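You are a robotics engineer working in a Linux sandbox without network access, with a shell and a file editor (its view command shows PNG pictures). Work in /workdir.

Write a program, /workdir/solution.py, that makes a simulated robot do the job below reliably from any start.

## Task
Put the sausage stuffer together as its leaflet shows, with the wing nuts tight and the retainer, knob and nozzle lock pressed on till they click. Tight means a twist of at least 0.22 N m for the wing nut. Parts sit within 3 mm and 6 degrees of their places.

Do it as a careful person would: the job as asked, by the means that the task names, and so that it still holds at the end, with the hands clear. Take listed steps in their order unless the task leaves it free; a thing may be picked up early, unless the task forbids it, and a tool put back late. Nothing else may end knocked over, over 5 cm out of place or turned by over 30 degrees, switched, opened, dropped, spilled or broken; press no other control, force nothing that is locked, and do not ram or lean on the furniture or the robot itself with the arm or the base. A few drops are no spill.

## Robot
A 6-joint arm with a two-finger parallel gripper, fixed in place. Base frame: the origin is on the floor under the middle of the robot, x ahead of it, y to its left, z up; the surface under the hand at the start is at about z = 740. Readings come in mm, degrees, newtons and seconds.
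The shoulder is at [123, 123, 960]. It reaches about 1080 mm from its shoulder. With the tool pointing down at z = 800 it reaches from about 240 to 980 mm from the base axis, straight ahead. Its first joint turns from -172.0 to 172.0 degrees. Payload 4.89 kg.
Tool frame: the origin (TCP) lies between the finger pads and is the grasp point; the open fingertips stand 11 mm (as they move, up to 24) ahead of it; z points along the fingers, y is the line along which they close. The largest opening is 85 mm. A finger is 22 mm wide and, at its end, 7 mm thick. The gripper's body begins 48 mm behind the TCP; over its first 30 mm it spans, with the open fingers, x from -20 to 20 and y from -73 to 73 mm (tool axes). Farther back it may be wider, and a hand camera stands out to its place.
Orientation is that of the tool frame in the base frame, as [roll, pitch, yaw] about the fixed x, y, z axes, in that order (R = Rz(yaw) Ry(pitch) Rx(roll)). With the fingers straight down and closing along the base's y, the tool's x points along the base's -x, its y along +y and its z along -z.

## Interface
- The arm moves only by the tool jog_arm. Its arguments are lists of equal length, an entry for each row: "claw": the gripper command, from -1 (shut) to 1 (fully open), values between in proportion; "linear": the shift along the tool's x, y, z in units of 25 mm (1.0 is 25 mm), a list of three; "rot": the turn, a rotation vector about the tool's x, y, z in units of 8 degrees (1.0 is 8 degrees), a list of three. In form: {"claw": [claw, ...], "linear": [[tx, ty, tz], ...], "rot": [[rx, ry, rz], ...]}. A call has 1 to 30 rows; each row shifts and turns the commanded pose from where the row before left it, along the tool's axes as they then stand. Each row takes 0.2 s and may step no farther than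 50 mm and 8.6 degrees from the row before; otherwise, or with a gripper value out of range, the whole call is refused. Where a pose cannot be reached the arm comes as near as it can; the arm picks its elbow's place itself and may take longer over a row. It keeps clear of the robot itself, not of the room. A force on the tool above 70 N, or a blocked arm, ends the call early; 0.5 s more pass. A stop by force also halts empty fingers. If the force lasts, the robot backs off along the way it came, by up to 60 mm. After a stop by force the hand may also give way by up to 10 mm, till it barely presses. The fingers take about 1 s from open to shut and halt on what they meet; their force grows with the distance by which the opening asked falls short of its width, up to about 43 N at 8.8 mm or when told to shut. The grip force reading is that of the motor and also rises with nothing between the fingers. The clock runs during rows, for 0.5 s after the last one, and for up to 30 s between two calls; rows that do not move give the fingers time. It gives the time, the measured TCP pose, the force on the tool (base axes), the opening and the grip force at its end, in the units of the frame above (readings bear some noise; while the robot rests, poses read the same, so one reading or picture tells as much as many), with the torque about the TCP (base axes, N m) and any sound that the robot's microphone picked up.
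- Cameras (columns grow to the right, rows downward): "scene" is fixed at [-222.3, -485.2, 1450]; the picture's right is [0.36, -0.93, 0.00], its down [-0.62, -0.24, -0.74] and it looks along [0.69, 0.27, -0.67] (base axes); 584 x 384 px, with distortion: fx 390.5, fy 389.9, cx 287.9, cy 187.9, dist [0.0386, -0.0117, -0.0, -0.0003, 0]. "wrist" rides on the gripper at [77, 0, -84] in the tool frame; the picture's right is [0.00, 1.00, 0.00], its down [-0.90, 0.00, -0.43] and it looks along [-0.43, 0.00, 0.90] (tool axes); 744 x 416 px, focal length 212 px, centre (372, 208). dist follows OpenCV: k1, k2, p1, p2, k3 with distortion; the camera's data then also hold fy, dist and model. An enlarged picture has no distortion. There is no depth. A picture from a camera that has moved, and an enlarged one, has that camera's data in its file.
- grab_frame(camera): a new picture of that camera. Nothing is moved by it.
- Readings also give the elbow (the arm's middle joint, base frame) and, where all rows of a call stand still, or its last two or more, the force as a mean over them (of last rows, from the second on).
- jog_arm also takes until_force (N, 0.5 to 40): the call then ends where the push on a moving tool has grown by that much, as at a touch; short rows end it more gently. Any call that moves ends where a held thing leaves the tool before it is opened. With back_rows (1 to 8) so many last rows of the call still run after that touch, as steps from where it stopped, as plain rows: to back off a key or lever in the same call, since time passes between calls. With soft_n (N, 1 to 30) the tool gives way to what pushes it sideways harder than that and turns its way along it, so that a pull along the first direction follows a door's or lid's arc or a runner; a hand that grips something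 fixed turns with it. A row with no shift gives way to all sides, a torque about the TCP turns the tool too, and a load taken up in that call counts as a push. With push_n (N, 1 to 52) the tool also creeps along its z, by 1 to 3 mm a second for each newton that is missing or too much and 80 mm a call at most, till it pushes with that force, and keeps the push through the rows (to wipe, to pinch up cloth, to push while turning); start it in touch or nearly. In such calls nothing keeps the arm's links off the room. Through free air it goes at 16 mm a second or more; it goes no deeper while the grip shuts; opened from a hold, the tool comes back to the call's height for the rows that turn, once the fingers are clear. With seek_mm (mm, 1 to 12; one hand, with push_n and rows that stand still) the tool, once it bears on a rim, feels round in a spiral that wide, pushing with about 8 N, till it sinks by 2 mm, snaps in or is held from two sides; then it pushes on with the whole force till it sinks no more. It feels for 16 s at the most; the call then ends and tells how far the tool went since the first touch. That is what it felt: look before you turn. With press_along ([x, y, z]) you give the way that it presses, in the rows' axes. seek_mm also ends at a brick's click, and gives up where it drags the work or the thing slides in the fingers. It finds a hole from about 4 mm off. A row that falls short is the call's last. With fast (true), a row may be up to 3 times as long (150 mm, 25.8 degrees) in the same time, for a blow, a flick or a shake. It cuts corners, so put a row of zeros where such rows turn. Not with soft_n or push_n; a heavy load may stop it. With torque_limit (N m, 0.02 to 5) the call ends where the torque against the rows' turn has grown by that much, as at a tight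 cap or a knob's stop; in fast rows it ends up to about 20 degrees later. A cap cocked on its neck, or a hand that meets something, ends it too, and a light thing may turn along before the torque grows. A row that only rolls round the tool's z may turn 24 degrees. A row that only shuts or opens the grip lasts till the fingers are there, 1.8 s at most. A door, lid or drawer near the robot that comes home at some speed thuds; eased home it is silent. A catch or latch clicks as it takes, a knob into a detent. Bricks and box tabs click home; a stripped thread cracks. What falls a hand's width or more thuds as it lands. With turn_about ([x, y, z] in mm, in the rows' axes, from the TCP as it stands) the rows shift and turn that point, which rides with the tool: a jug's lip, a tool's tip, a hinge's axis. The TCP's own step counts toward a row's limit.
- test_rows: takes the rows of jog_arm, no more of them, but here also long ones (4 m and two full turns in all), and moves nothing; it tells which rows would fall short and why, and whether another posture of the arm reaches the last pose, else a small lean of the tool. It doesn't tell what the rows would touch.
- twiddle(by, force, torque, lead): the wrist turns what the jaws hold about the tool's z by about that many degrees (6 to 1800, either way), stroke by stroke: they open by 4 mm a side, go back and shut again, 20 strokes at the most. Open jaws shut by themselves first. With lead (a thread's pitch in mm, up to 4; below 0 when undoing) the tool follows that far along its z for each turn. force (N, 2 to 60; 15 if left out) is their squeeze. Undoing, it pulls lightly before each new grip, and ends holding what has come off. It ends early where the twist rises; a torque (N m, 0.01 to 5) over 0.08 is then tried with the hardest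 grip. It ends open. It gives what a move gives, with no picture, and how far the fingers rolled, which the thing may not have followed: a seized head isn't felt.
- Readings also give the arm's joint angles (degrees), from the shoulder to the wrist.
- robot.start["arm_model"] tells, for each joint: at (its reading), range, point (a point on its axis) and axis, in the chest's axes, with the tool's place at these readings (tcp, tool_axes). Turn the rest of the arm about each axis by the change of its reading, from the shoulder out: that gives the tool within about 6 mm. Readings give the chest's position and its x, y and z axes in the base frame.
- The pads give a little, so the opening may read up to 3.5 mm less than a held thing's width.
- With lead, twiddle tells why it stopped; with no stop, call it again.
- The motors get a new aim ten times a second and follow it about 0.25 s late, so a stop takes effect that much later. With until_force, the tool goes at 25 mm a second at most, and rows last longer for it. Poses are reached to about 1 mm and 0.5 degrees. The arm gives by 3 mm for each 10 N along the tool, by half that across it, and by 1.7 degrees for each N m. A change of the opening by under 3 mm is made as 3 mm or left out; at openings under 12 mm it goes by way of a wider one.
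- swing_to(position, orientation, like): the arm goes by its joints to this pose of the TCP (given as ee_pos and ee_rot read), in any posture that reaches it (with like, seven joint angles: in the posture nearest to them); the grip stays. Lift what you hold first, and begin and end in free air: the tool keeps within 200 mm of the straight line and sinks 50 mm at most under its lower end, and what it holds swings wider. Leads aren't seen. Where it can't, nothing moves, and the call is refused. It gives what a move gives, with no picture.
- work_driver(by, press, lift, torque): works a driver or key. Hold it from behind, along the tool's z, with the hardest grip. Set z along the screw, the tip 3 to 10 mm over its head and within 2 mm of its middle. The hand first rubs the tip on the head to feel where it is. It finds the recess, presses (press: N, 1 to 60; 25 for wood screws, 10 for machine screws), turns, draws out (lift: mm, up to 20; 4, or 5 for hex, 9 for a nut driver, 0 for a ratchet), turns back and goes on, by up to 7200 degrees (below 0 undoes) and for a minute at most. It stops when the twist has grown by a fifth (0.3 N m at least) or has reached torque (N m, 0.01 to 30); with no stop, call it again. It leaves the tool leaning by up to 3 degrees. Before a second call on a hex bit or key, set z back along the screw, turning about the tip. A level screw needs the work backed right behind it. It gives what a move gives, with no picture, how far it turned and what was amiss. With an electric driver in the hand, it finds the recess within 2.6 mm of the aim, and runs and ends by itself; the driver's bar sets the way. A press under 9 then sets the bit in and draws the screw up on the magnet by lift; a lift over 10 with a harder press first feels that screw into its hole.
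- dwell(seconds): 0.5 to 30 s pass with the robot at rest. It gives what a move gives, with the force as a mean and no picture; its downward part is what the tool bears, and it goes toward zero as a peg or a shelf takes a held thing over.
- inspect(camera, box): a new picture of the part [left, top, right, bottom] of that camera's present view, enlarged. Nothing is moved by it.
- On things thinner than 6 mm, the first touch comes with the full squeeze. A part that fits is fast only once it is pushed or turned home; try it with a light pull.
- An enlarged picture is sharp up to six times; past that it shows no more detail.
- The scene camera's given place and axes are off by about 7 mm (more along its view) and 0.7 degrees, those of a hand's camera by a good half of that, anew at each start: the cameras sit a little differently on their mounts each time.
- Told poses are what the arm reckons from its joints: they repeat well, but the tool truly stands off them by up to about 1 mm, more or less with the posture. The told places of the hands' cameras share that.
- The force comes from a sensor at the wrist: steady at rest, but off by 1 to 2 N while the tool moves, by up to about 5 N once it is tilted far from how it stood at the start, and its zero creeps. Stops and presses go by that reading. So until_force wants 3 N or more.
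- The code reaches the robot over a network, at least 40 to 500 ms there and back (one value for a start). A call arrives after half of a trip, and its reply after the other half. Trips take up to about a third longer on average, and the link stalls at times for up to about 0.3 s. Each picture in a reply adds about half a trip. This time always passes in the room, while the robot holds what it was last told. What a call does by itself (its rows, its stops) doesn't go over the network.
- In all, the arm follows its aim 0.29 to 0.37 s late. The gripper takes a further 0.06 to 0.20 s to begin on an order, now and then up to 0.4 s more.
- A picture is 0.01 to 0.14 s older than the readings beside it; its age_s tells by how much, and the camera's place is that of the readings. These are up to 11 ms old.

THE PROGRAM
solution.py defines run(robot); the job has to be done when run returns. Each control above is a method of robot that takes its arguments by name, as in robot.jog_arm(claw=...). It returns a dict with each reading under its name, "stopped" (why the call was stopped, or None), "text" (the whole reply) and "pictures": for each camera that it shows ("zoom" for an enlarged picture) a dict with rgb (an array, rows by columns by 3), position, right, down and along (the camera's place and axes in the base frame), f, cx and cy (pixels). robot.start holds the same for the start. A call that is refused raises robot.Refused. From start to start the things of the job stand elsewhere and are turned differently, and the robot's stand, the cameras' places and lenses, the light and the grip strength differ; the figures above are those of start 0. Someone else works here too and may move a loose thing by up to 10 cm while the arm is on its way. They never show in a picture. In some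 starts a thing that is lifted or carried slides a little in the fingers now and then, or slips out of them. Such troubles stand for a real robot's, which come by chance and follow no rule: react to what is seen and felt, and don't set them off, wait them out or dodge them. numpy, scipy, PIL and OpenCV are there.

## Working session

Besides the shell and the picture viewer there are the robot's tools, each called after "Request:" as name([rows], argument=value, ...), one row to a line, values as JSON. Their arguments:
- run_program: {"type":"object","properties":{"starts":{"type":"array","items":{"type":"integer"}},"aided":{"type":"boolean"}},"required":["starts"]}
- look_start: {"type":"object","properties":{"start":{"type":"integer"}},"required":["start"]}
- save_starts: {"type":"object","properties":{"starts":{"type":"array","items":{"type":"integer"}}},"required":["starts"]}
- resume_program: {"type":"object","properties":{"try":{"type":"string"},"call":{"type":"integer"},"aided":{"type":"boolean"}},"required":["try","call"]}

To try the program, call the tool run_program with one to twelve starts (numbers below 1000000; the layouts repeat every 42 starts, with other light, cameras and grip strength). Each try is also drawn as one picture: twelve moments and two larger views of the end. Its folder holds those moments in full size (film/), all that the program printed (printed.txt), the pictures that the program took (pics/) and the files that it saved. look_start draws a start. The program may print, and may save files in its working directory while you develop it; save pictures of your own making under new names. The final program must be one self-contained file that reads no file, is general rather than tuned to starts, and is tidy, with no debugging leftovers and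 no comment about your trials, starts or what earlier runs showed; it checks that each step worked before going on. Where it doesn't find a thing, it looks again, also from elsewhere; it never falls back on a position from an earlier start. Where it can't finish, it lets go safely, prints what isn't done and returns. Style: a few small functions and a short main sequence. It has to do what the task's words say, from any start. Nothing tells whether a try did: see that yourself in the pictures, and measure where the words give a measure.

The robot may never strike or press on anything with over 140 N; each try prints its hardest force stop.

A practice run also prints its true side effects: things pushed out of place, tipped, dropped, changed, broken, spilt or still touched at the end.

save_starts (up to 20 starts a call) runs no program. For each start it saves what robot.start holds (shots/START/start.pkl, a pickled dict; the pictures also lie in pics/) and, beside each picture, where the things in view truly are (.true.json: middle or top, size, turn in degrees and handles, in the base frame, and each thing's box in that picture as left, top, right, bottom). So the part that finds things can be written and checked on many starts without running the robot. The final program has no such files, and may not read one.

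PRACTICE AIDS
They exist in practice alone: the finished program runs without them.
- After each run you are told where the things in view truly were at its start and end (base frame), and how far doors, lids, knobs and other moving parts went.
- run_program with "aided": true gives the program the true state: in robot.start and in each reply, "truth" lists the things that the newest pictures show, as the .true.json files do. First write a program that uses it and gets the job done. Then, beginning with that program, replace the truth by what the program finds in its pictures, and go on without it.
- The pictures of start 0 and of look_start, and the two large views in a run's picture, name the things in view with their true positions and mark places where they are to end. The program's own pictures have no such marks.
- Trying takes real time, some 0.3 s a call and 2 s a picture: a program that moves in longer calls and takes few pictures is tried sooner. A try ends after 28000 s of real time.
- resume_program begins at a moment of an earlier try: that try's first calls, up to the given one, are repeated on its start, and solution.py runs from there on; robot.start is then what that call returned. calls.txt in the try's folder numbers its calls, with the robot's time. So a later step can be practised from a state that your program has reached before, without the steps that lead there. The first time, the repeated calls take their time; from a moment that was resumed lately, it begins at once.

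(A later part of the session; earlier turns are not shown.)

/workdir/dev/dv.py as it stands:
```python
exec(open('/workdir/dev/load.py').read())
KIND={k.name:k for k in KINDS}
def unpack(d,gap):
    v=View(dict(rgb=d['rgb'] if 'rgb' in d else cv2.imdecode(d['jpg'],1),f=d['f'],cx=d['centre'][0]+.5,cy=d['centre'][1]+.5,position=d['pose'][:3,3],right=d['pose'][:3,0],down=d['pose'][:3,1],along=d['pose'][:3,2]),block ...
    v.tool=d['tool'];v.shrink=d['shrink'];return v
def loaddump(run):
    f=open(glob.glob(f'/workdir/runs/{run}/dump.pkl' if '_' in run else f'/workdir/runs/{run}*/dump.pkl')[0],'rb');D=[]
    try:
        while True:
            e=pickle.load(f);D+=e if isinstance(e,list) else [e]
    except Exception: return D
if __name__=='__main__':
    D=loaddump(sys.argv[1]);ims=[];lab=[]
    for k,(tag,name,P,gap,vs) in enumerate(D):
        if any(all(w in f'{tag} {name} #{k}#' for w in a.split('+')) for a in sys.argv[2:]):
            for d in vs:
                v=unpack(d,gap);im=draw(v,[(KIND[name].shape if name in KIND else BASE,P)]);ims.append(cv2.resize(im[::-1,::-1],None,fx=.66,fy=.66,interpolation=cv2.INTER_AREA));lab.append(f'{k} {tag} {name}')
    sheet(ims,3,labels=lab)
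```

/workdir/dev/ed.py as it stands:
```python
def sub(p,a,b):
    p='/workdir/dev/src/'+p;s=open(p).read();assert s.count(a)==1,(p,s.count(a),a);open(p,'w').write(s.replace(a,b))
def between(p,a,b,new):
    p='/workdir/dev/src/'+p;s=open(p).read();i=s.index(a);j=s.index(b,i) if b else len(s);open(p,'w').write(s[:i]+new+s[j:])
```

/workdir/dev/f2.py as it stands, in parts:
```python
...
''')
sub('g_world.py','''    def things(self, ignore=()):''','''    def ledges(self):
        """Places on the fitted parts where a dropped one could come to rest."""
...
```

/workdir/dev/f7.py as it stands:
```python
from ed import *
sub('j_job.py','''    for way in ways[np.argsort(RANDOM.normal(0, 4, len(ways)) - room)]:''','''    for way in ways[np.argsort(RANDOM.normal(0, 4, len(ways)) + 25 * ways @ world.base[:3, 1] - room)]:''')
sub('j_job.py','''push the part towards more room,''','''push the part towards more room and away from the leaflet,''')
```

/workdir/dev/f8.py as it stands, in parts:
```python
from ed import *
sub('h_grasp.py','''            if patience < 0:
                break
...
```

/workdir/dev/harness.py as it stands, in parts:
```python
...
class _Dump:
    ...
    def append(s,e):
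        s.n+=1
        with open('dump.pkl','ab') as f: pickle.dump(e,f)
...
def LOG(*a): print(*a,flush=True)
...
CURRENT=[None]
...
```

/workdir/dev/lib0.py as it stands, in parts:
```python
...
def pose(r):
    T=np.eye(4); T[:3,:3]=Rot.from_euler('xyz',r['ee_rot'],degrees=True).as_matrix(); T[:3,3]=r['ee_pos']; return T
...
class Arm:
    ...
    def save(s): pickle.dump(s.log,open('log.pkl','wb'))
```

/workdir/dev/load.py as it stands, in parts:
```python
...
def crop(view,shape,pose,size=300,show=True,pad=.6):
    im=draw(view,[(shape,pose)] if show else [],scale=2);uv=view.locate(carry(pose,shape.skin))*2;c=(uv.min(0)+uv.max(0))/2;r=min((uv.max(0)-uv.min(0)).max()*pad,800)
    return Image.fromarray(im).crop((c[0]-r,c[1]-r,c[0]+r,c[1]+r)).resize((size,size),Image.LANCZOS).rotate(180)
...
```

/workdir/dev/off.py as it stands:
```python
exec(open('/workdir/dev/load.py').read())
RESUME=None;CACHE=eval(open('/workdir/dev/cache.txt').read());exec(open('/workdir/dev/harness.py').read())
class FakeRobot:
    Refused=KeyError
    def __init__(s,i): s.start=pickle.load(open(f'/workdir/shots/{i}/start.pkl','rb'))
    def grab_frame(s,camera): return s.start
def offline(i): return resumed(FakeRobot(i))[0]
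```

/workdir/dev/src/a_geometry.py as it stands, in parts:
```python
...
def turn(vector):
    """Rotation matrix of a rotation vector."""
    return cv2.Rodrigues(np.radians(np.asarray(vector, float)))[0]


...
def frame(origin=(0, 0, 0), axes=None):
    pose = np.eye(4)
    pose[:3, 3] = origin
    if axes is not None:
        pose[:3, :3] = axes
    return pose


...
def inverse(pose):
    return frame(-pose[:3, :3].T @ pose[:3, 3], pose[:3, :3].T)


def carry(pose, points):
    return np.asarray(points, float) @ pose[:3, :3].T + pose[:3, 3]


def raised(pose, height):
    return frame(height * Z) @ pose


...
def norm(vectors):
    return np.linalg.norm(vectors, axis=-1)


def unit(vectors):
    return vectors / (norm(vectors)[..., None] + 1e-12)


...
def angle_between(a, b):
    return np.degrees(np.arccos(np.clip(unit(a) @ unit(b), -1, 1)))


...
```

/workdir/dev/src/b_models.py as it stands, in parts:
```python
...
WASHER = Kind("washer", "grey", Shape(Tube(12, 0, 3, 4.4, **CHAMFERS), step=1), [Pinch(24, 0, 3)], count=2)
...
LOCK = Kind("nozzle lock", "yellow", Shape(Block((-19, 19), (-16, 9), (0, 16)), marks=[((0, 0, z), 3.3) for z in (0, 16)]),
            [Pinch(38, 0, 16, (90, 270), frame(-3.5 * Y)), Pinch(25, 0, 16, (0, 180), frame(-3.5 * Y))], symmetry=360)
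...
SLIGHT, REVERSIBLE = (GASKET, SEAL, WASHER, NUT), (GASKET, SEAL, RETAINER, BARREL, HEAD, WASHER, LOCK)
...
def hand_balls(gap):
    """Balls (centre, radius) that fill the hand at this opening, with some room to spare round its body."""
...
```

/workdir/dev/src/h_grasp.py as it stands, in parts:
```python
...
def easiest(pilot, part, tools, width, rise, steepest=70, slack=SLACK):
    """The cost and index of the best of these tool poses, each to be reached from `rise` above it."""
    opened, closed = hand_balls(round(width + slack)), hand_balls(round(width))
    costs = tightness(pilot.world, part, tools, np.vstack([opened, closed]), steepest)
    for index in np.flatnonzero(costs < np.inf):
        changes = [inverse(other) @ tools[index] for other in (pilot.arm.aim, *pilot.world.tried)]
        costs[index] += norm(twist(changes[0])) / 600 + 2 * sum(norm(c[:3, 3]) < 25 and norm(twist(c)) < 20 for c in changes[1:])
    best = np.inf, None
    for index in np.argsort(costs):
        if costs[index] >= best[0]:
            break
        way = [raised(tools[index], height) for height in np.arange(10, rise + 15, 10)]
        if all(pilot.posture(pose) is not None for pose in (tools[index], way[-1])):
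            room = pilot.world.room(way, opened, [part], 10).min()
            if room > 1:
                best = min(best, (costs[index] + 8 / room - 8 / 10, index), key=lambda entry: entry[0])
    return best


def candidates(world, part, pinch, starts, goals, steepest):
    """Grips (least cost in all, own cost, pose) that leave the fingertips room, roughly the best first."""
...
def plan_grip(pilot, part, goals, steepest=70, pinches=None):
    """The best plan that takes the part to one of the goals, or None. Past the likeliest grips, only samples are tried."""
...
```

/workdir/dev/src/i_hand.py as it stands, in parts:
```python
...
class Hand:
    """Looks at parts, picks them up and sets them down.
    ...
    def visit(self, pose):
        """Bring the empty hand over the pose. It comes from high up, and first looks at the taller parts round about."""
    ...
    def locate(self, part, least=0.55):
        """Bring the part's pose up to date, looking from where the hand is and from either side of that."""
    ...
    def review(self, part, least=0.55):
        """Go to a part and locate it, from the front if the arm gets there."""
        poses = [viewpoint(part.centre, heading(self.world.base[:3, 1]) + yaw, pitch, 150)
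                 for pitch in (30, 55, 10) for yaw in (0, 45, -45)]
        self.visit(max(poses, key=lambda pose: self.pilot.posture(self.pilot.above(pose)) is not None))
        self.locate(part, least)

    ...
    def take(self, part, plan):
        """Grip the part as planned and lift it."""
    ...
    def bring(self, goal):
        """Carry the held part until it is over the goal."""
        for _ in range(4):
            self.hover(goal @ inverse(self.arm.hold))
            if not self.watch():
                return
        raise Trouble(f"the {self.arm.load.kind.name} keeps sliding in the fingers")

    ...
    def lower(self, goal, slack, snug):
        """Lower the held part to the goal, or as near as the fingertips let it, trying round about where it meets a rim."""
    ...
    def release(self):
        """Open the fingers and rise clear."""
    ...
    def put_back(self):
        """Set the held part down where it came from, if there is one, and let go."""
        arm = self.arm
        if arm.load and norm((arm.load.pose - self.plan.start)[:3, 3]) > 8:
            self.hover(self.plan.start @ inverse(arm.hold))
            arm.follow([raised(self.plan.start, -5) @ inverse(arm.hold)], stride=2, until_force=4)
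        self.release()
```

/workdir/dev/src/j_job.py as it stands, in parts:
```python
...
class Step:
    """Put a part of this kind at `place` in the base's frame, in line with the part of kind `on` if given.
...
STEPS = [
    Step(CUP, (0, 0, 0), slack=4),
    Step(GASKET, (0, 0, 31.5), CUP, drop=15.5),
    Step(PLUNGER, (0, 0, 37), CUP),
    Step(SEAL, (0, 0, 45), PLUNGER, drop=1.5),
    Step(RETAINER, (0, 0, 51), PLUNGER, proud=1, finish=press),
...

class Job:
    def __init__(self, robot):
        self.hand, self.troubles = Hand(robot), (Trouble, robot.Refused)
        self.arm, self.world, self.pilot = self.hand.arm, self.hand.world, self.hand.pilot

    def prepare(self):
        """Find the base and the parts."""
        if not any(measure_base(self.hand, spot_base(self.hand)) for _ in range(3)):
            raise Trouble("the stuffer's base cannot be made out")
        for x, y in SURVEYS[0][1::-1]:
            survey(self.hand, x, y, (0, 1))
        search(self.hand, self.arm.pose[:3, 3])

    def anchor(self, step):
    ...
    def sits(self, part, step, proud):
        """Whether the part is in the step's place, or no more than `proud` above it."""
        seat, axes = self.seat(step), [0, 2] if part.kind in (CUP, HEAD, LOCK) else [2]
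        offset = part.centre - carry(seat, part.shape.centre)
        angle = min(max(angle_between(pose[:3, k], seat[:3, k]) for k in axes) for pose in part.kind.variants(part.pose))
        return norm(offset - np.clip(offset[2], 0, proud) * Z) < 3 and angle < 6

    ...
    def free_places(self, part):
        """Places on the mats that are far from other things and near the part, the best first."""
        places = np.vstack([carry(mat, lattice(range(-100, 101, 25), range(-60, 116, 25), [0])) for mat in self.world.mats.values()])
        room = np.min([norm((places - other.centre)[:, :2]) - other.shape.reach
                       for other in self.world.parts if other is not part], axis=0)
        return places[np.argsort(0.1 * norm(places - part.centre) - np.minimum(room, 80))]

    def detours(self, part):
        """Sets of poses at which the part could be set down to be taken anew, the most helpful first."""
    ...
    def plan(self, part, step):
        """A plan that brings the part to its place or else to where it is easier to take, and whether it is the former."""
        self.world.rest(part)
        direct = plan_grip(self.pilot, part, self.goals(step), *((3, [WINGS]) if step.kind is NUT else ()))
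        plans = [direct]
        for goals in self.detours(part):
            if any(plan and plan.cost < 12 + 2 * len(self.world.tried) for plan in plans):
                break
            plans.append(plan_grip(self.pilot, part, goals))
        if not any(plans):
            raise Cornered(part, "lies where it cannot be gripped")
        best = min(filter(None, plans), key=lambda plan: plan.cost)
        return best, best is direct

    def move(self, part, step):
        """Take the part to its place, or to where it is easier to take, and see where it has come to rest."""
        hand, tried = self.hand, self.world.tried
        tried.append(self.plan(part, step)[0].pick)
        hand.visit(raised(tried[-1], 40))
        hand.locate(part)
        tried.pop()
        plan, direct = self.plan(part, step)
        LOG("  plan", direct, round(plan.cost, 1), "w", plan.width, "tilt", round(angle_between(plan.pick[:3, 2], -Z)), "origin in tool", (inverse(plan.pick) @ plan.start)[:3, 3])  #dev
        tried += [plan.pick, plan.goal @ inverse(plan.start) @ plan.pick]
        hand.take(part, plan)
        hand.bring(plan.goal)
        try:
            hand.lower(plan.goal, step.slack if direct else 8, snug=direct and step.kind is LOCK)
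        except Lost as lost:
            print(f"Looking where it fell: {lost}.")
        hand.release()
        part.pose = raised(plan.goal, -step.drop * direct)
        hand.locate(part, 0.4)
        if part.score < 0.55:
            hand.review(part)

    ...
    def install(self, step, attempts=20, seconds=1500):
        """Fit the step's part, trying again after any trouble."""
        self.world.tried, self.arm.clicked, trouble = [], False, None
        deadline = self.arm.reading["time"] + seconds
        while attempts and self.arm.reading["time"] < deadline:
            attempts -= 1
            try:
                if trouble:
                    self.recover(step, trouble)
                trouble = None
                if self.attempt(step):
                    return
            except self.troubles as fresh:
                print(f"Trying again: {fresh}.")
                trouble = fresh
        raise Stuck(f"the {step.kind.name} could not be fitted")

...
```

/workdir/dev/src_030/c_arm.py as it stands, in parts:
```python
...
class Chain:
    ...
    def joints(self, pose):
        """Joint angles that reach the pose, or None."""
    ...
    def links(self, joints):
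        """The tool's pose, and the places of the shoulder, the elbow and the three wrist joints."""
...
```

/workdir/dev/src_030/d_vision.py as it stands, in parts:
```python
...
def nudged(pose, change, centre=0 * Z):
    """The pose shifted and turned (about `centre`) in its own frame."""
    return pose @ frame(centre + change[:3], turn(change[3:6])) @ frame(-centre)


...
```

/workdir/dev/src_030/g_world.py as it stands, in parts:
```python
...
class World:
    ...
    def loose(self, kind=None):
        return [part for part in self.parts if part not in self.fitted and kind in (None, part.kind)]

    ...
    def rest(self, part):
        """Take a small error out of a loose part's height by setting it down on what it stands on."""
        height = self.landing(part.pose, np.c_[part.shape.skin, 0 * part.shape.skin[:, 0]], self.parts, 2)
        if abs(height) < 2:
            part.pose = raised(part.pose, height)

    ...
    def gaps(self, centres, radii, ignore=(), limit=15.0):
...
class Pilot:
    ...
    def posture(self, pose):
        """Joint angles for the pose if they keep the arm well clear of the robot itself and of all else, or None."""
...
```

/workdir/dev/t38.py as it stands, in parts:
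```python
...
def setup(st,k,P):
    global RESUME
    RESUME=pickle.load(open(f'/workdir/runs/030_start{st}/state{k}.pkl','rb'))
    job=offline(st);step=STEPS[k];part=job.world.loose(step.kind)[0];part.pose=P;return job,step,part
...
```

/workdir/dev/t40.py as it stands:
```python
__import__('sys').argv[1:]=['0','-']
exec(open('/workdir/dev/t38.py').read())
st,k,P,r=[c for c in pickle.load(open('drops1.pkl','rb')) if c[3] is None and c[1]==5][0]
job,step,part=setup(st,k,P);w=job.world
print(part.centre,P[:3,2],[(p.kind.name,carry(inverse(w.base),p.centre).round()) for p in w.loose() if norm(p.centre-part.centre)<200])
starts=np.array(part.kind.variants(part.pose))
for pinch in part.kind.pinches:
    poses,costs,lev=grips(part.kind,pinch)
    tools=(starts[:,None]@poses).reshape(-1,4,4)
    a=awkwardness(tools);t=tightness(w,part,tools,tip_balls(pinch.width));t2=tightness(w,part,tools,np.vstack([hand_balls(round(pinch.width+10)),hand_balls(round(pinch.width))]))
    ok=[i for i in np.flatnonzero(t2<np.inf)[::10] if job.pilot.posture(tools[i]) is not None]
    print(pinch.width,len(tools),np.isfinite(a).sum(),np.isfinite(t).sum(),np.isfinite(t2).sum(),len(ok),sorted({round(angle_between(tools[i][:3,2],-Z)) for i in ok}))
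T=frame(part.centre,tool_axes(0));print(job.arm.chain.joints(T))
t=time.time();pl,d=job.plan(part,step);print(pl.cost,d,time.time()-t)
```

Request:
resume_program(try="030_start12", call=1383, aided=true)

```text
start 12: the program ran to its end; ended at 2794 s after 563 calls; force stops 0; side effects: none; picture: runs/031_start12/film.png
truly, at the start (base frame, mm): outlet cup middle [672.0, -155.0, 774.0], turned -135.0 degrees; gasket middle [706.0, 36.0, 760.0], turned -135.0 degrees; plunger middle [892.0, -89.0, 839.0], turned 70.0 degrees; piston seal middle [646.0, -24.0, 761.0], turned -135.0 degrees; barrel middle [793.0, -149.0, 810.0], turned -35.0 degrees; cross head middle [834.0, -15.0, 755.0], turned 39.0 degrees; guide bush middle [197.0, -444.0, 760.0], turned -59.0 degrees; washer middle [293.0, -363.0, 759.0], turned -135.0 degrees; washer middle [243.0, -413.0, 759.0], turned -135.0 degrees; steel nozzle middle [118.0, -494.0, 759.0], turned 94.0 degrees; wide nozzle middle [342.0, -579.0, 792.0], turned 46.0 degrees; thin nozzle middle [379.0, -416.0, 782.0], turned 133.0 degrees; retainer disc middle [588.0, -82.0, 755.0], turned -135.0 degrees; wing nut middle [314.0, -390.0, 758.0], turned -135.0 degrees; wing nut middle [329.0, -646.0, 758.0], turned 70.0 degrees; palm knob middle [339.0, -457.0, 768.0], turned -24.0 degrees
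truly, at the end (base frame, mm): outlet cup middle [548.0, -336.0, 779.0], turned -135.0 degrees; plunger middle [557.0, -347.0, 881.0], turned 61.0 degrees; barrel middle [557.0, -346.0, 852.0], turned -146.0 degrees; cross head middle [558.0, -346.0, 918.0], turned 45.0 degrees; guide bush middle [557.0, -346.0, 925.0], turned -69.0 degrees; washer middle [602.0, -302.0, 926.0], turned -136.0 degrees; washer middle [514.0, -390.0, 926.0], turned -132.0 degrees; steel nozzle middle [116.0, -494.0, 759.0], turned 93.0 degrees; wide nozzle middle [339.0, -582.0, 792.0], turned 45.0 degrees; thin nozzle middle [378.0, -419.0, 782.0], turned 132.0 degrees; wing nut middle [514.0, -390.0, 938.0], turned 156.0 degrees; wing nut middle [602.0, -302.0, 938.0], turned 82.0 degrees; palm knob middle [338.0, -460.0, 768.0], turned -24.0 degrees; nozzle lock middle [251.0, -555.0, 758.0], turned 73.0 degrees; stuffer base middle [540.0, -328.0, 841.0], turned -135.0 degrees; stuffer leaflet middle [710.0, -498.0, 873.0], turned -135.0 degrees
```

```bash
cd /workdir/dev; cut -c1-190 ../runs/031_start12/printed.txt | grep -v "slid\|watch\|confirm\|stroke" | head -70
```

```text
Trying again: the wing nut lies where it cannot be gripped.
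  shove [  0.04 -40.     0.  ] tilt 48
  shoved [-27.7   28.62  -0.27] [0.0, 1.2, 0.0] None
  #0 locate wing nut 0.39 moved [5.5 1.3 0.7] tilt 105.1 at [135.8  63.5  -4.4] TRUE-est [13.  -1.2 -1.3] tilt 129/105
Trying again: the wing nut is not where it should be.
  survey 0 -45 ['wing nut'] 2011.0
  doubt wing nut 0.7 [119.  70.  -8.] 129
  #2 locate wing nut 0.83 moved [-0.2  0.4  0.2] tilt 128.1 at [126.   72.2  -1.4] TRUE-est [-0.2 -0.1 -0.8] tilt 129/128
  #3 locate wing nut 0.91 moved [ 0.1 -0.5 -0. ] tilt 128.8 at [126.3  72.3  -1.3] TRUE-est [-0.3  0.5 -0.8] tilt 129/129
  plan False 5.9 w 38 tilt 3 origin in tool [ 9.97  0.   12.08]
  at pick -4.7 [-0.41  0.14 -3.35] [-1.0, 2.5, 5.6] 38.1 34.5
  lower 1.3 at [-197.3   22.1    6.2] off [ 0.4  -0.47] [1.6, 1.6, 1.7] True 38.1 None
  #8 locate wing nut 0.75 moved [-8.  -0.8  0.8] tilt 120.9 at [-190.5   14.9    8.8] TRUE-est [ 0.2  0.5 -1.7] tilt 129/121
  result False [-128.53   14.87 -163.16] 121.0
  #9 locate wing nut 0.81 moved [0.2 1.1 0.5] tilt 129.2 at [-190.2   14.3    9.2] TRUE-est [-0.  -0.6 -0.9] tilt 129/129
  plan False 3.3 w 38 tilt 33 origin in tool [ 3.98  0.   18.34]
  at pick -3.6 [ 0.02  0.42 -1.16] [0.3, 1.5, 3.2] 38.1 35.4
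  lower 0.5 at [-197.1   21.8    3.4] off [ 0.05 -0.4 ] [0.5, 1.6, 2.0] True 38.1 None
  #14 locate wing nut 0.85 moved [ 0.6 -3.3  0.5] tilt 89.4 at [-195.4   24.3    3.3] TRUE-est [-0.5 -0.  -0.4] tilt 90/89
  result False [-133.44   24.25 -168.75] 89.4
  #15 locate wing nut 0.80 moved [-0.7  0.2  0. ] tilt 91.0 at [-194.9   23.7    3.1] TRUE-est [ 0.2 -0.2  0. ] tilt 90/91
  plan False 9.3 w 38 tilt 55 origin in tool [ 1.62  0.   30.62]
Trying again: the fingers met something on their way down.
  #17 locate wing nut 0.76 moved [ 0.5 -0.6 -0.4] tilt 92.3 at [-194.7   24.6    2.9] TRUE-est [-0.3  0.4  0.5] tilt 90/92
  plan False 12.9 w 38 tilt 56 origin in tool [ 1.62  0.   30.62]
Trying again: the fingers met something on their way down.
  #19 locate wing nut 0.74 moved [ 0.7  0.  -0.8] tilt 98.0 at [-195.4   24.8    3.7] TRUE-est [-1.   0.4  0.7] tilt 90/98
  plan False 15.9 w 38 tilt 56 origin in tool [ 4.6   0.   29.64]
Trying again: the fingers met something on their way down.
  #21 locate wing nut 0.76 moved [-0.2  0.1 -1.7] tilt 96.6 at [-195.4   24.6    3.4] TRUE-est [-0.8  0.3  0.7] tilt 90/97
  plan False 19.8 w 38 tilt 55 origin in tool [ 6.38  0.   31.62]
Trying again: the fingers met something on their way down.
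  #23 locate wing nut 0.77 moved [ 0.1 -0.1 -1.3] tilt 98.1 at [-195.3   24.8    4. ] TRUE-est [-0.9  0.4  0.4] tilt 90/98
  plan False 19.8 w 38 tilt 56 origin in tool [ 4.6  -0.   29.64]
Trying again: the fingers met something on their way down.
  #25 locate wing nut 0.78 moved [-0.1  0.  -1.7] tilt 97.6 at [-195.3   24.6    3.5] TRUE-est [-0.8  0.4  0.8] tilt 90/98
  plan False 21.6 w 38 tilt 56 origin in tool [ 4.6  -0.   29.64]
Trying again: the fingers met something on their way down.
  #27 locate wing nut 0.78 moved [-0.7 -0.1 -0.9] tilt 92.5 at [-194.7   24.4    3.2] TRUE-est [-0.1  0.5  0.2] tilt 90/92
  plan False 25.2 w 38 tilt 57 origin in tool [ 1.62 -0.   30.62]
Trying again: the fingers met something on their way down.
  #29 locate wing nut 0.74 moved [ 0.8  0.  -2.5] tilt 95.5 at [-194.9   25.3    1.7] TRUE-est [-0.9  0.5  2.3] tilt 90/95
  plan False 3.7 w 20.4 tilt 6 origin in tool [-6.34 10.2  21.29]
  at pick -1.9 [-0.38  0.25 -1.58] [0.0, 1.8, 1.6] 20.8 35.1
  lower -1.5 at [-189.9   24.5    3. ] off [0.31 0.11] [0.5, 1.5, 1.1] False 20.8 None
  #34 locate wing nut 0.79 moved [ 0.6  1.4 -0.1] tilt 89.8 at [-190.6   23.7    3.5] TRUE-est [-0.5 -0.7 -0.5] tilt 90/90
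  result False [-128.64   23.74 -168.53] 89.8
  #35 locate wing nut 0.82 moved [-0.3  0.   0.2] tilt 90.0 at [-190.5   23.6    3.1] TRUE-est [-0.2 -0.7 -0.1] tilt 90/90
  plan False 12.7 w 38 tilt 54 origin in tool [ 1.62 -0.   29.62]
  at pick -2.2 [-0.79  0.4  -0.58] [-0.8, 1.4, 2.9] 38.1 35.0
  lower 1.1 at [-190.2   14.4   -4.5] off [-0.06 -0.01] [1.0, 1.4, 2.4] True 38.1 None
  #40 locate wing nut 0.51 moved [0.7 0.3 1.2] tilt 0.0 at [-191.    14.7   -4.4] TRUE-est [-0.6 -0.6 -0.6] tilt 0/0
  #41 locate wing nut 0.82 moved [-0.8 -0.2 -0.1] tilt 0.0 at [-190.3   14.3   -4.5] TRUE-est [ 0.2 -0.3 -0.5] tilt 0/0
  result False [-128.27   14.33 -176.48] 0.1
  #42 locate wing nut 0.85 moved [0.1 0.1 1.2] tilt 0.0 at [-190.4   14.4   -4.5] TRUE-est [ 0.1 -0.4 -0.5] tilt 0/0
  plan True 1.4 w 5 tilt 0 origin in tool [ 0.    0.   36.39]
  at pick -5.5 [-0.01 -0.31  0.41] [0.3, 1.6, 2.2] 4.9 34.7
  lower -0.5 at [-62.2  -0.3 179. ] off [-0.09  0.38] [0.7, 2.8, 1.5] True 4.9 None
  #47 locate wing nut 0.92 moved [-0.2  0.4  0.7] tilt 0.0 at [-62.2  -0.4 180.2] TRUE-est [ 0.2 -0.4 -0.3] tilt 0/0
  #48 locate wing nut 0.91 moved [0.  0.2 0.3] tilt 0.0 at [-62.1  -0.1 172.4] TRUE-est [-0.  -0.2  0.5] tilt 0/0
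  result True [-0.14 -0.09  0.41] 0.1
DONE 2793.7



                                                                                                                                                                                              
```

```bash
cd /workdir/dev; export OMP_NUM_THREADS=1; ls ../runs/031_start12 ../runs/031_start12/film; awk '$2>2180 && $2<2260' ../runs/031_start12/calls.txt | head -70 | tr '\n' ';'; grep -n "#16 \|#18 \|#15 " ../runs/031_start12/printed.txt | cut -c1-200
```

```text
../runs/031_start12:
calls.txt
dump.pkl
film
film.png
pics
printed.txt
solution.py

../runs/031_start12/film:
00_0s.png
01_52s.png
02_136s.png
03_277s.png
04_429s.png
05_668s.png
06_915s.png
07_1126s.png
08_1389s.png
09_1899s.png
10_2336s.png
11_2794s.png
1528 2181.3 s jog_arm;1529 2181.4 s inspect;1530 2183.3 s jog_arm;1531 2187.7 s jog_arm;1532 2189.3 s jog_arm;1533 2190.7 s jog_arm;1534 2192.8 s jog_arm;1535 2195.0 s jog_arm;1536 2196.0 s jog_arm;1537 2196.1 s inspect;1538 2197.7 s jog_arm;1539 2197.8 s test_rows;1540 2200.0 s jog_arm;1541 2200.2 s inspect;1542 2200.5 s test_rows;1543 2204.3 s jog_arm;1544 2204.4 s inspect;1545 2206.0 s jog_arm;1546 2207.4 s jog_arm;1547 2208.8 s jog_arm;1548 2211.5 s jog_arm;1549 2212.9 s jog_arm;1550 2214.3 s jog_arm;1551 2215.9 s jog_arm;1552 2216.1 s test_rows;1553 2218.4 s jog_arm;1554 2218.6 s inspect;1555 2218.8 s test_rows;1556 2221.4 s jog_arm;1557 2221.5 s inspect;1558 2221.7 s test_rows;1559 2224.1 s jog_arm;1560 2224.2 s inspect;1561 2225.3 s test_rows;1562 2232.1 s jog_arm;1563 2233.5 s jog_arm;1564 2234.5 s jog_arm;1565 2234.7 s test_rows;1566 2237.1 s jog_arm;1567 2237.2 s inspect;1568 2237.4 s test_rows;1569 2240.4 s jog_arm;1570 2240.5 s inspect;1571 2240.8 s test_rows;1572 2243.4 s jog_arm;1573 2243.5 s inspect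;1574 2244.7 s test_rows;1575 2251.5 s jog_arm;1576 2253.3 s jog_arm;1577 2253.4 s inspect;1578 2255.2 s jog_arm;1579 2257.6 s jog_arm;1580 2259.0 s jog_arm;1581 2259.7 s test_rows;36:  #15 locate wing nut 0.80 moved [-0.7  0.2  0. ] tilt 91.0 at [-194.9   23.7    3.1] TRUE-est [ 0.2 -0.2  0. ] tilt 90/91
38:  #16 confirm wing nut 0.71 moved [ 0.2  0.4 -2.1] tilt 88.8 at [-195.4   23.5    0.6] TRUE-est [ 0.1 -0.5  2.2] tilt 90/89
42:  #18 confirm wing nut 0.73 moved [ 2.   0.3 -9.2] tilt 97.1 at [-196.3   25.8   -4.9] TRUE-est [-2.3  0.1  9.1] tilt 90/97
```

View /workdir/runs/031_start12/film.png

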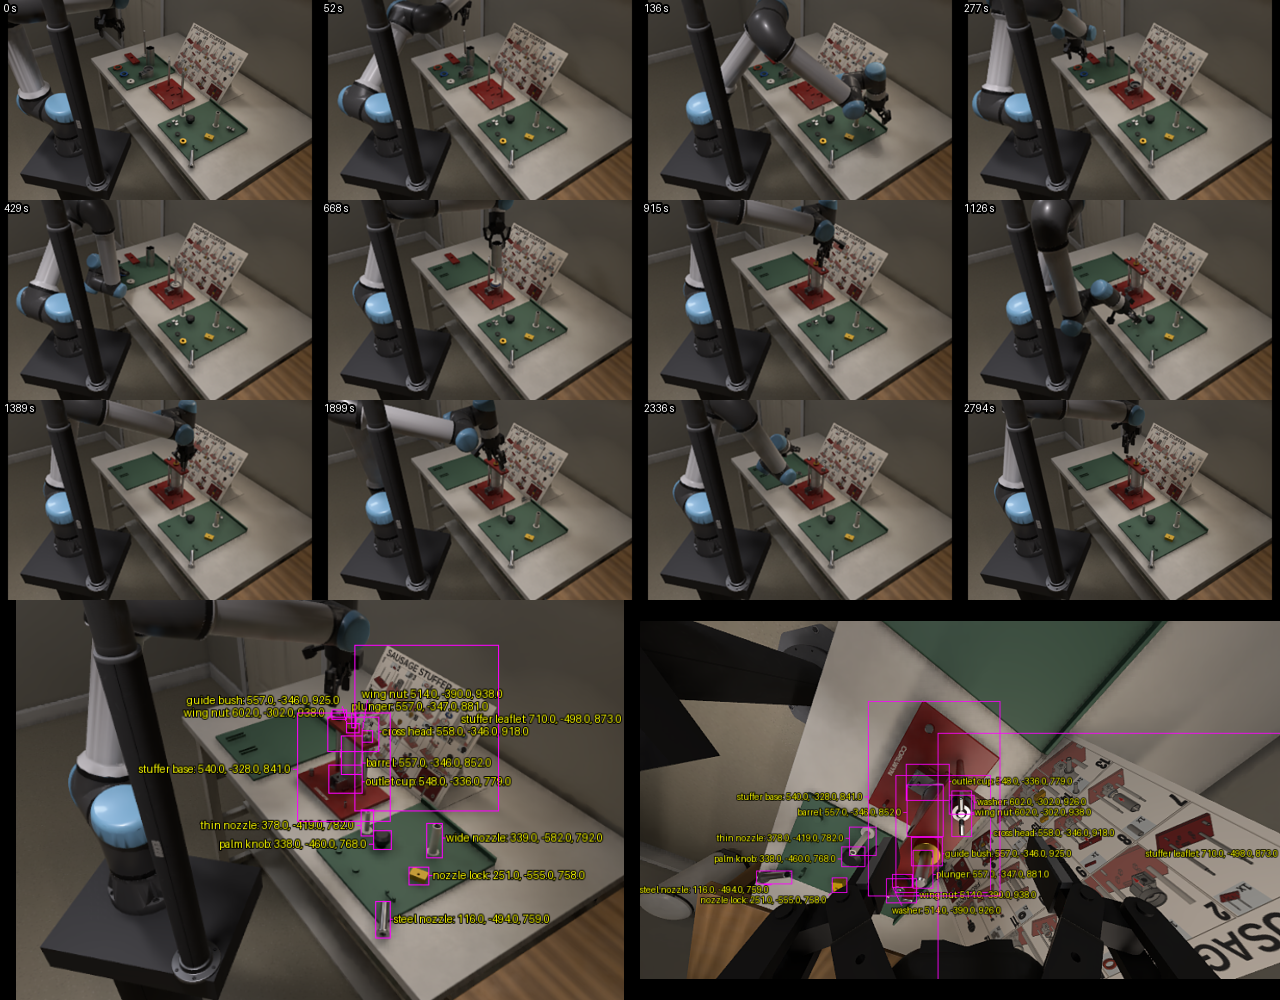

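```bash
cd /workdir/dev; export OMP_NUM_THREADS=1; cat > t41.py <<'EOF'
__import__('sys').argv[1:]=['0','-']
exec(open('/workdir/dev/t38.py').read())
exec(open('/workdir/dev/dv.py').read().split("if __name__")[0].split('\n',1)[1])
D=loaddump('031_start12')
for n in (15,35):
    job,step,part=setup(12,11,D[n][2]);w=job.world;job.arm.aim=job.arm.pose=D[n][4][-1]['tool']
    pl,d=job.plan(part,step);T=pl.pick;j=job.arm.chain.joints(T)
    print(pl.cost,angle_between(T[:3,2],-Z),j,(inverse(w.base)@T).round(2)[:3])
    places=job.arm.chain.links(j)[1][1:];print(carry(inverse(w.base),places).round(),w.gaps(places,62,limit=100))
    s=hand_balls(48);g=w.gaps(carry(T,s[:,:3]),s[:,3],[part],50)
    for i in np.argsort(g)[:40]:
        if s[i,3]>2: print(s[i].round(),g[i].round(1),end='; ')
    print(g.min())
    print('confirm tool',(inverse(w.base)@D[n+1][4][0]['tool']).round(2)[:3])
print(job.arm.chain.tool,job.arm.chain.link,job.arm.chain.offset)
EOF
python3 t41.py; python3 -c "
from PIL import Image
im=Image.open('/workdir/runs/031_start12/film/10_2336s.png');print(im.size);w,h=im.size;im.crop((w*.2,h*.0,w*.8,h*.7)).resize((1100,int(1100*h*.7/(w*.6))),Image.LANCZOS).save('m.png')"
```

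```text
9.286191552692026 55.098653303042425 [-44.3   50.87 119.27 215.18  54.07 154.05] [[  -0.36    0.72   -0.59 -176.11]
 [   0.45    0.69    0.57    5.69]
 [   0.82   -0.06   -0.57   19.22]]
[[ 104. -267.  473.]
 [ 103. -200.   87.]
 [ -31. -202.   87.]
 [ -32. -131.  158.]] [100.    40.    40.13  44.68]
[-8. 28. 18.  4.] 3.3; [-11.  59. -78.  10.] 5.3; [-45.   7. -92.  15.] 6.3; [-8. 28. 12.  4.] 6.8; [ -8. -28.  18.   4.] 6.8; [ -45.    7. -105.   15.] 7.0; [-2. 28. 18.  4.] 7.3; [  0.  59. -78.  10.] 9.2; [-4. 34. 11.  4.] 9.7; [ -8. -28.  12.   4.] 10.3; [-2. 28. 12.  4.] 10.8; [-8. 28.  6.  4.] 10.9; [ -2. -28.  18.   4.] 10.9; [ 2. 28. 18.  4.] 11.4; [-45.  -7. -92.  15.] 11.8; [ -45.   -7. -105.   15.] 12.1; [ -4. -34.  11.   4.] 13.5; [ -8. -28.   6.   4.] 13.8; [ -45.    7. -118.   15.] 13.9; [ 11.  59. -78.  10.] 14.0; [ -2. -28.  12.   4.] 14.4; [-2. 28.  6.  4.] 14.5; [ 2. 28. 12.  4.] 14.9; [ 4. 34. 11.  4.] 14.9; [  2. -28.  18.   4.] 15.0; [-8. 28. -1.  4.] 15.4; [ 8. 28. 18.  4.] 15.5; [-4. 34.  3.  4.] 15.5; 2.345010944371552
confirm tool [[  -0.36    0.72   -0.6  -175.64]
 [   0.44    0.69    0.57    4.92]
 [   0.82   -0.06   -0.57  170.98]]
10.21154387622317 54.089591059743995 [ -22.47   52.21  114.64  218.04  110.64 -159.69] [[   0.11    0.99    0.04 -192.09]
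 [   0.58   -0.1     0.81   -2.14]
 [   0.81   -0.06   -0.59   19.65]]
[[ -21. -287.  465.]
 [ -55. -204.   84.]
 [-179. -256.   84.]
 [-203. -198.  162.]] [100.    36.88  36.56 100.  ]
[-8. 28. 18.  4.] 3.5; [ -8. -28.  18.   4.] 7.0; [-8. 28. 12.  4.] 7.1; [-2. 28. 18.  4.] 7.6; [-4. 34. 11.  4.] 9.7; [ -8. -28.  12.   4.] 10.6; [-8. 28.  6.  4.] 10.7; [ -2. -28.  18.   4.] 11.1; [-2. 28. 12.  4.] 11.2; [ 2. 28. 18.  4.] 11.6; [ -4. -34.  11.   4.] 13.8; [ -8. -28.   6.   4.] 14.2; [-4. 34.  3.  4.] 14.2; [-8. 28. -1.  4.] 14.3; [ -2. -28.  12.   4.] 14.7; [-2. 28.  6.  4.] 14.7; [  2. -28.  18.   4.] 15.1; [ 2. 28. 12.  4.] 15.2; [ 4. 34. 11.  4.] 15.4; [ 8. 28. 18.  4.] 15.6; [ -8. -28.  -1.   4.] 17.8; [-8. 28. -7.  4.] 17.9; [-11.  32. -22.  10.] 18.0; [ -2. -28.   6.   4.] 18.2; [-2. 28. -1.  4.] 18.3; [ -4. -34.   3.   4.] 18.4; 2.6172857067653013
confirm tool [[   0.11    0.99    0.05 -191.97]
 [   0.58   -0.1     0.81   -1.68]
 [   0.81   -0.06   -0.59   22.29]]
242.0299965434268 99.98603462939803 133.98740999999998
(640, 400)
```

View /workdir/dev/m.png

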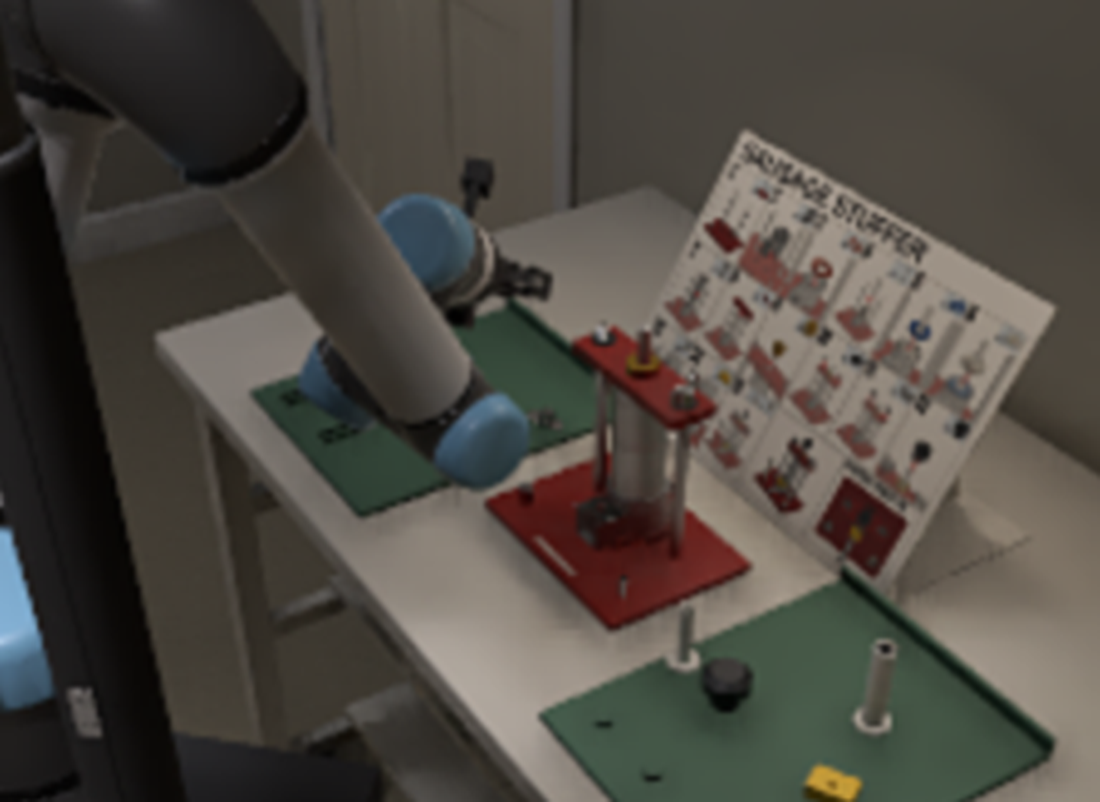

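```bash
cd /workdir/dev; export OMP_NUM_THREADS=1; cat > f9.py <<'EOF'
from ed import *
sub('h_grasp.py','''        way = [raised(tools[index], height) for height in np.arange(10, rise + 15, 10)]
        if all(pilot.posture(pose) is not None for pose in (tools[index], way[-1])):
            room = pilot.world.room(way, opened, [part], 10).min()''','''        if all(pilot.posture(raised(tools[index], height)) is not None for height in (0, rise + 10)):
            room = pilot.world.room([raised(tools[index], height) for height in range(10, 250, 10)], opened, [part], 10).min()''')
sub('j_job.py','''        return places[np.argsort(0.1 * norm(places - part.centre) - np.minimum(room, 80))]''','''        overhead = self.world.gaps(places + 150 * Z, 0, [part], 150)
        return places[np.argsort(0.1 * norm(places - part.centre) - np.minimum(room, 80) - overhead)]''')
sub('j_job.py','plan.cost < 12 + 2 * len(self.world.tried)','plan.cost < 12 + 4 * self.detoured')
sub('j_job.py','''class Job:
    def __init__(self, robot):
        self.hand, self.troubles = Hand(robot), (Trouble, robot.Refused)
''','''class Job:
    """`detoured` is how many times in a row the present part has been set down to be taken anew."""

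    def __init__(self, robot):
        self.hand, self.troubles, self.detoured = Hand(robot), (Trouble, robot.Refused), 0
''')
sub('j_job.py','''        hand.take(part, plan)
''','''        self.detoured = 0 if direct else self.detoured + 1
        hand.take(part, plan)
''')
sub('j_job.py','''                trouble = fresh
''','''                trouble, self.detoured = fresh, 0
''')
EOF
python3 f9.py; python3 t41.py | grep -v "^\[-8\|^ \[" ; cat >> t40.py <<'EOF'
EOF
sed -i '$d' t40.py; cat >> t40.py <<'EOF'
for goals in [job.goals(step),*job.detours(part)]:
    t=time.time();goals=np.array(goals);C=list(candidates(w,part,part.kind.pinches[0],starts,goals,70));a=b=0
    for least,cost,grip in C[::10]:
        if easiest(job.pilot,part,starts@grip,52,50)[1] is not None:
            a+=1;b+=easiest(job.pilot,part,goals@grip,52,50)[1] is not None
    print(len(goals),goals[0][:3,3].round(),goals[0][:3,2],len(C),a,b,time.time()-t)
EOF
python3 t40.py
```

```text
9.54939371536534 25.263141751894878 [-37.57  37.88 109.98 166.57  72.71 -32.76] [[   0.61   -0.72   -0.34 -179.36]
[[  74. -338.  540.]
[  8. -28.  18.   4.] 2.8; [   0.    0. -175.   42.] 4.2; [   0.   -0. -175.   42.] 4.2; [  2. -28.  18.   4.] 4.9; [ 8. 28. 18.  4.] 6.4; [ -2. -28.  18.   4.] 7.0; [ 2. 28. 18.  4.] 8.5; [  8. -28.  12.   4.] 8.5; [ -8. -28.  18.   4.] 9.1; [   0.    0. -200.   42.] 9.7; [   0.   -0. -200.   42.] 9.7; [   0.   -0. -150.   42.] 9.9; [   0.    0. -150.   42.] 9.9; [  4. -34.  11.   4.] 10.1; [  2. -28.  12.   4.] 10.4; [-2. 28. 18.  4.] 10.6; [ 8. 28. 12.  4.] 11.9; [ -4. -34.  11.   4.] 12.4; [ -2. -28.  12.   4.] 12.5; [-8. 28. 18.  4.] 12.7; [ 4. 34. 11.  4.] 13.8; [ 2. 28. 12.  4.] 14.0; [  8. -28.   6.   4.] 14.3; [ -8. -28.  12.   4.] 14.6; 2.2629258516732307
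confirm tool [[  -0.36    0.72   -0.6  -175.64]
10.21154726647071 54.089591059743995 [ -22.47   52.21  114.64  218.04  110.64 -159.69] [[   0.11    0.99    0.04 -192.09]
[[ -21. -287.  465.]
confirm tool [[   0.11    0.99    0.05 -191.97]
242.0299965434268 99.98603462939803 133.98740999999998
[ 980.27 -182.11  775.3 ] [ 0.96 -0.29  0.  ] [('cross head', array([-347.,  -74.,    0.])), ('barrel', array([-314.,   33.,   20.]))]
52 259200 24840 22988 20217 410 [0, 6, 12, 15, 16, 18, 19, 23, 24, 28, 30, 33, 36, 39, 42, 44, 48, 50, 54, 55, 61]
None
24 [ 735. -381.  792.] [0. 0. 1.] 1800 0 0 1.369210958480835
24 [ 898. -240.  749.] [0. 0. 1.] 1929 0 0 0.9688575267791748
24 [ 915. -222.  749.] [0. 0. 1.] 1929 0 0 0.9793252944946289
5 [ 939. -284.  775.] [-0.68  0.73  0.  ] 3377 34 0 0.9997317790985107
5 [ 956. -266.  775.] [-0.68  0.73  0.  ] 3377 34 0 1.0137364864349365
```

```bash
cd /workdir/dev; export OMP_NUM_THREADS=1; cat > f10.py <<'EOF'
from ed import *
sub('g_world.py','''        """Take a small error out of a loose part's height by setting it down on what it stands on."""
''','''        """Set a loose part down on what it stands on. Of two ends that are alike, call the upper or nearer one its top."""
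        if part.kind in REVERSIBLE and part.pose[:3, 2] @ (Z - 0.3 * unit(part.centre * [1, 1, 0])) < 0:
            part.pose = nudged(part.pose, np.r_[0 * Z, 180 * Y], part.shape.centre)
''')
EOF
python3 f10.py; sed -i '/^for goals/,$d' t40.py; echo "t=time.time();pl,d=job.plan(part,step);print(pl.cost,d,time.time()-t)" >> t40.py; python3 t40.py | tail -1
cat > x_flat.py <<'EOF'
def lay(job,part,way):
    hand=job.hand
    rests=[frame(axes=turn(yaw*Z)@way)@frame(-part.shape.centre) for yaw in range(0,360,15)]
    rests=[raised(r,-carry(r,part.shape.skin)[:,2].min()) for r in rests]
    goals=[frame(job.free_places(part)[0])@r for r in rests]
    job.world.rest(part);hand.visit(raised(plan_grip(job.pilot,part,goals).pick,40));hand.locate(part);job.world.rest(part)
    plan=plan_grip(job.pilot,part,goals);LOG(' lay',plan.cost,plan.width)
    hand.take(part,plan);hand.bring(plan.goal);hand.lower(plan.goal,8,False);hand.release();part.pose=plan.goal;hand.review(part)
def run(robot):
    cv2.setNumThreads(1)
    global JOB
    try:
        JOB=job=Job(robot);job.prepare()
        for k,part in enumerate(job.world.loose(WASHER)):
          try:
            CURRENT[0]='washer';job.world.tried=[];lay(job,part,np.eye(3));LOG('== flat',job.arm.reading['time'])
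            step=Step(WASHER,(62-124*k,0,156.5),drop=18.5)
            job.move(part,step);LOG('RESULT',job.sits(part,step,0));job.world.fitted.append(part)
          except Trouble as t: LOG('TROUBLE',t);job.hand.put_back()
        part=job.world.loose(LOCK)[0];CURRENT[0]='nozzle lock';job.world.tried=[]
        lay(job,part,turn(90*Y));LOG('== on end',job.arm.reading['time'])
        job.world.tried=[];job.move(part,STEPS[14]);LOG('RESULT',angle_between(part.pose[:3,2],Z),job.arm.reading['time'])
    except Exception: traceback.print_exc()
    LOG('\n'*3+' '*3000)
EOF
python3 build.py x_flat.py
```

```text
7.068102941065502 True 0.5648553371429443
```

Request:
run_program(starts=[0,5,14], aided=true)

```text
start 0: the program ran to its end; ended at 551 s after 459 calls; force stops 0; side effects: none; picture: runs/032_start0/film.png
truly, at the start (base frame, mm): outlet cup middle [748.0, -74.0, 774.0], turned -136.0 degrees; gasket middle [785.0, 117.0, 760.0], turned -136.0 degrees; plunger middle [827.0, -154.0, 839.0], turned -136.0 degrees; piston seal middle [724.0, 58.0, 761.0], turned -136.0 degrees; barrel middle [885.0, -28.0, 810.0], turned -135.0 degrees; cross head middle [838.0, 32.0, 756.0], turned 37.0 degrees; guide bush middle [363.0, -566.0, 760.0], turned -63.0 degrees; washer middle [367.0, -282.0, 759.0], turned -137.0 degrees; washer middle [316.0, -330.0, 759.0], turned -137.0 degrees; steel nozzle middle [168.0, -470.0, 752.0], turned 50.0 degrees; wide nozzle middle [445.0, -457.0, 792.0], turned 70.0 degrees; thin nozzle middle [396.0, -359.0, 782.0], turned -142.0 degrees; retainer disc middle [679.0, 14.0, 755.0], turned -120.0 degrees; wing nut middle [553.0, -442.0, 758.0], turned -94.0 degrees; wing nut middle [363.0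, -425.0, 758.0], turned 49.0 degrees; palm knob middle [493.0, -496.0, 768.0], turned 31.0 degrees
truly, at the end (base frame, mm): outlet cup middle [748.0, -74.0, 774.0], turned -136.0 degrees; plunger middle [827.0, -154.0, 839.0], turned -136.0 degrees; guide bush middle [363.0, -566.0, 760.0], turned -63.0 degrees; washer middle [585.0, -319.0, 914.0], turned -134.0 degrees; steel nozzle middle [168.0, -470.0, 752.0], turned 50.0 degrees; wide nozzle middle [445.0, -457.0, 792.0], turned 70.0 degrees; thin nozzle middle [396.0, -359.0, 782.0], turned -142.0 degrees; wing nut middle [553.0, -445.0, 758.0], turned -94.0 degrees; wing nut middle [361.0, -427.0, 758.0], turned 49.0 degrees; palm knob middle [493.0, -496.0, 768.0], turned 31.0 degrees; nozzle lock middle [290.0, -480.0, 758.0], turned 75.0 degrees; nozzle board middle [387.0, -435.0, 753.0], turned -137.0 degrees; stuffer base middle [611.0, -257.0, 841.0], turned -135.0 degrees

start 5: the program ran to its end; ended at 595 s after 450 calls; force stops 0; side effects: none; picture: runs/032_start5/film.png
truly, at the start (base frame, mm): outlet cup middle [857.0, -162.0, 774.0], turned -137.0 degrees; gasket middle [899.0, 28.0, 760.0], turned -137.0 degrees; plunger middle [910.0, -224.0, 839.0], turned 46.0 degrees; piston seal middle [837.0, -29.0, 761.0], turned -137.0 degrees; barrel middle [999.0, -138.0, 810.0], turned -77.0 degrees; cross head middle [978.0, -17.0, 756.0], turned 51.0 degrees; guide bush middle [585.0, -637.0, 760.0], turned 169.0 degrees; washer middle [469.0, -399.0, 759.0], turned -135.0 degrees; washer middle [420.0, -448.0, 759.0], turned -135.0 degrees; steel nozzle middle [274.0, -602.0, 752.0], turned -167.0 degrees; wide nozzle middle [512.0, -672.0, 792.0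], turned -113.0 degrees; thin nozzle middle [388.0, -707.0, 750.0], turned -52.0 degrees; retainer disc middle [742.0, -68.0, 755.0], turned -74.0 degrees; wing nut middle [652.0, -564.0, 758.0], turned 65.0 degrees; wing nut middle [389.0, -485.0, 758.0], turned 159.0 degrees; palm knob middle [508.0, -450.0, 768.0], turned -13.0 degrees
truly, at the end (base frame, mm): outlet cup middle [857.0, -162.0, 774.0], turned -137.0 degrees; gasket middle [899.0, 28.0, 760.0], turned -137.0 degrees; plunger middle [910.0, -224.0, 839.0], turned 46.0 degrees; piston seal middle [837.0, -29.0, 761.0], turned -137.0 degrees; barrel middle [999.0, -138.0, 810.0], turned -77.0 degrees; cross head middle [978.0, -17.0, 756.0], turned 51.0 degrees; guide bush middle [585.0, -637.0, 760.0], turned 169.0 degrees; steel nozzle middle [274.0, -602.0, 752.0], turned -167.0 degrees; wide nozzle middle [512.0, -672.0, 792.0], turned -113.0 degrees; thin nozzle middle [388.0, -707.0, 750.0], turned -52.0 degrees; retainer disc middle [742.0, -68.0, 755.0], turned -74.0 degrees; wing nut middle [651.0, -566.0, 758.0], turned 65.0 degrees; wing nut middle [386.0, -484.0, 758.0], turned 159.0 degrees; palm knob middle [508.0, -450.0, 768.0], turned -13.0 degrees; nozzle lock middle [416.0, -581.0, 758.0], turned 45.0 degrees; nozzle board middle [494.0, -551.0, 753.0], turned -135.0 degrees

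start 14: the program ran to its end; ended at 517 s after 415 calls; force stops 0; side effects: none; picture: runs/032_start14/film.png
truly, at the start (base frame, mm): outlet cup middle [718.0, -97.0, 774.0], turned -132.0 degrees; gasket middle [742.0, 96.0, 760.0], turned -132.0 degrees; plunger middle [801.0, -171.0, 839.0], turned -132.0 degrees; piston seal middle [685.0, 33.0, 761.0], turned -132.0 degrees; barrel middle [912.0, -83.0, 810.0], turned 104.0 degrees; cross head middle [793.0, -3.0, 756.0], turned -132.0 degrees; guide bush middle [344.0, -464.0, 760.0], turned -50.0 degrees; washer middle [320.0, -335.0, 759.0], turned -137.0 degrees; washer middle [269.0, -383.0, 759.0], turned -137.0 degrees; steel nozzle middle [234.0, -534.0, 761.0], turned 65.0 degrees; wide nozzle middle [399.0, -553.0, 792.0], turned -82.0 degrees; thin nozzle middle [331.0, -391.0, 782.0], turned 139.0 degrees; retainer disc middle [630.0, -28.0, 755.0], turned -132.0 degrees; wing nut middle [491.0, -464.0, 758.0], turned -38.0 degrees; wing nut middle [284.0, -435.0, 758.0], turned -99.0 degrees; palm knob middle [444.0, -415.0, 768.0], turned 142.0 degrees
truly, at the end (base frame, mm): outlet cup middle [718.0, -97.0, 774.0], turned -132.0 degrees; gasket middle [742.0, 96.0, 760.0], turned -132.0 degrees; plunger middle [801.0, -171.0, 839.0], turned -132.0 degrees; piston seal middle [685.0, 33.0, 761.0], turned -132.0 degrees; barrel middle [912.0, -83.0, 810.0], turned 104.0 degrees; cross head middle [793.0, -3.0, 756.0], turned -132.0 degrees; guide bush middle [344.0, -464.0, 760.0], turned -50.0 degrees; washer middle [637.0, -266.0, 914.0], turned -139.0 degrees; washer middle [550.0, -354.0, 914.0], turned -138.0 degrees; steel nozzle middle [234.0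, -534.0, 762.0], turned 65.0 degrees; wide nozzle middle [399.0, -553.0, 792.0], turned -82.0 degrees; thin nozzle middle [331.0, -391.0, 782.0], turned 139.0 degrees; retainer disc middle [630.0, -28.0, 755.0], turned -132.0 degrees; wing nut middle [491.0, -464.0, 758.0], turned -38.0 degrees; wing nut middle [284.0, -435.0, 758.0], turned -99.0 degrees; palm knob middle [444.0, -415.0, 768.0], turned 142.0 degrees
```

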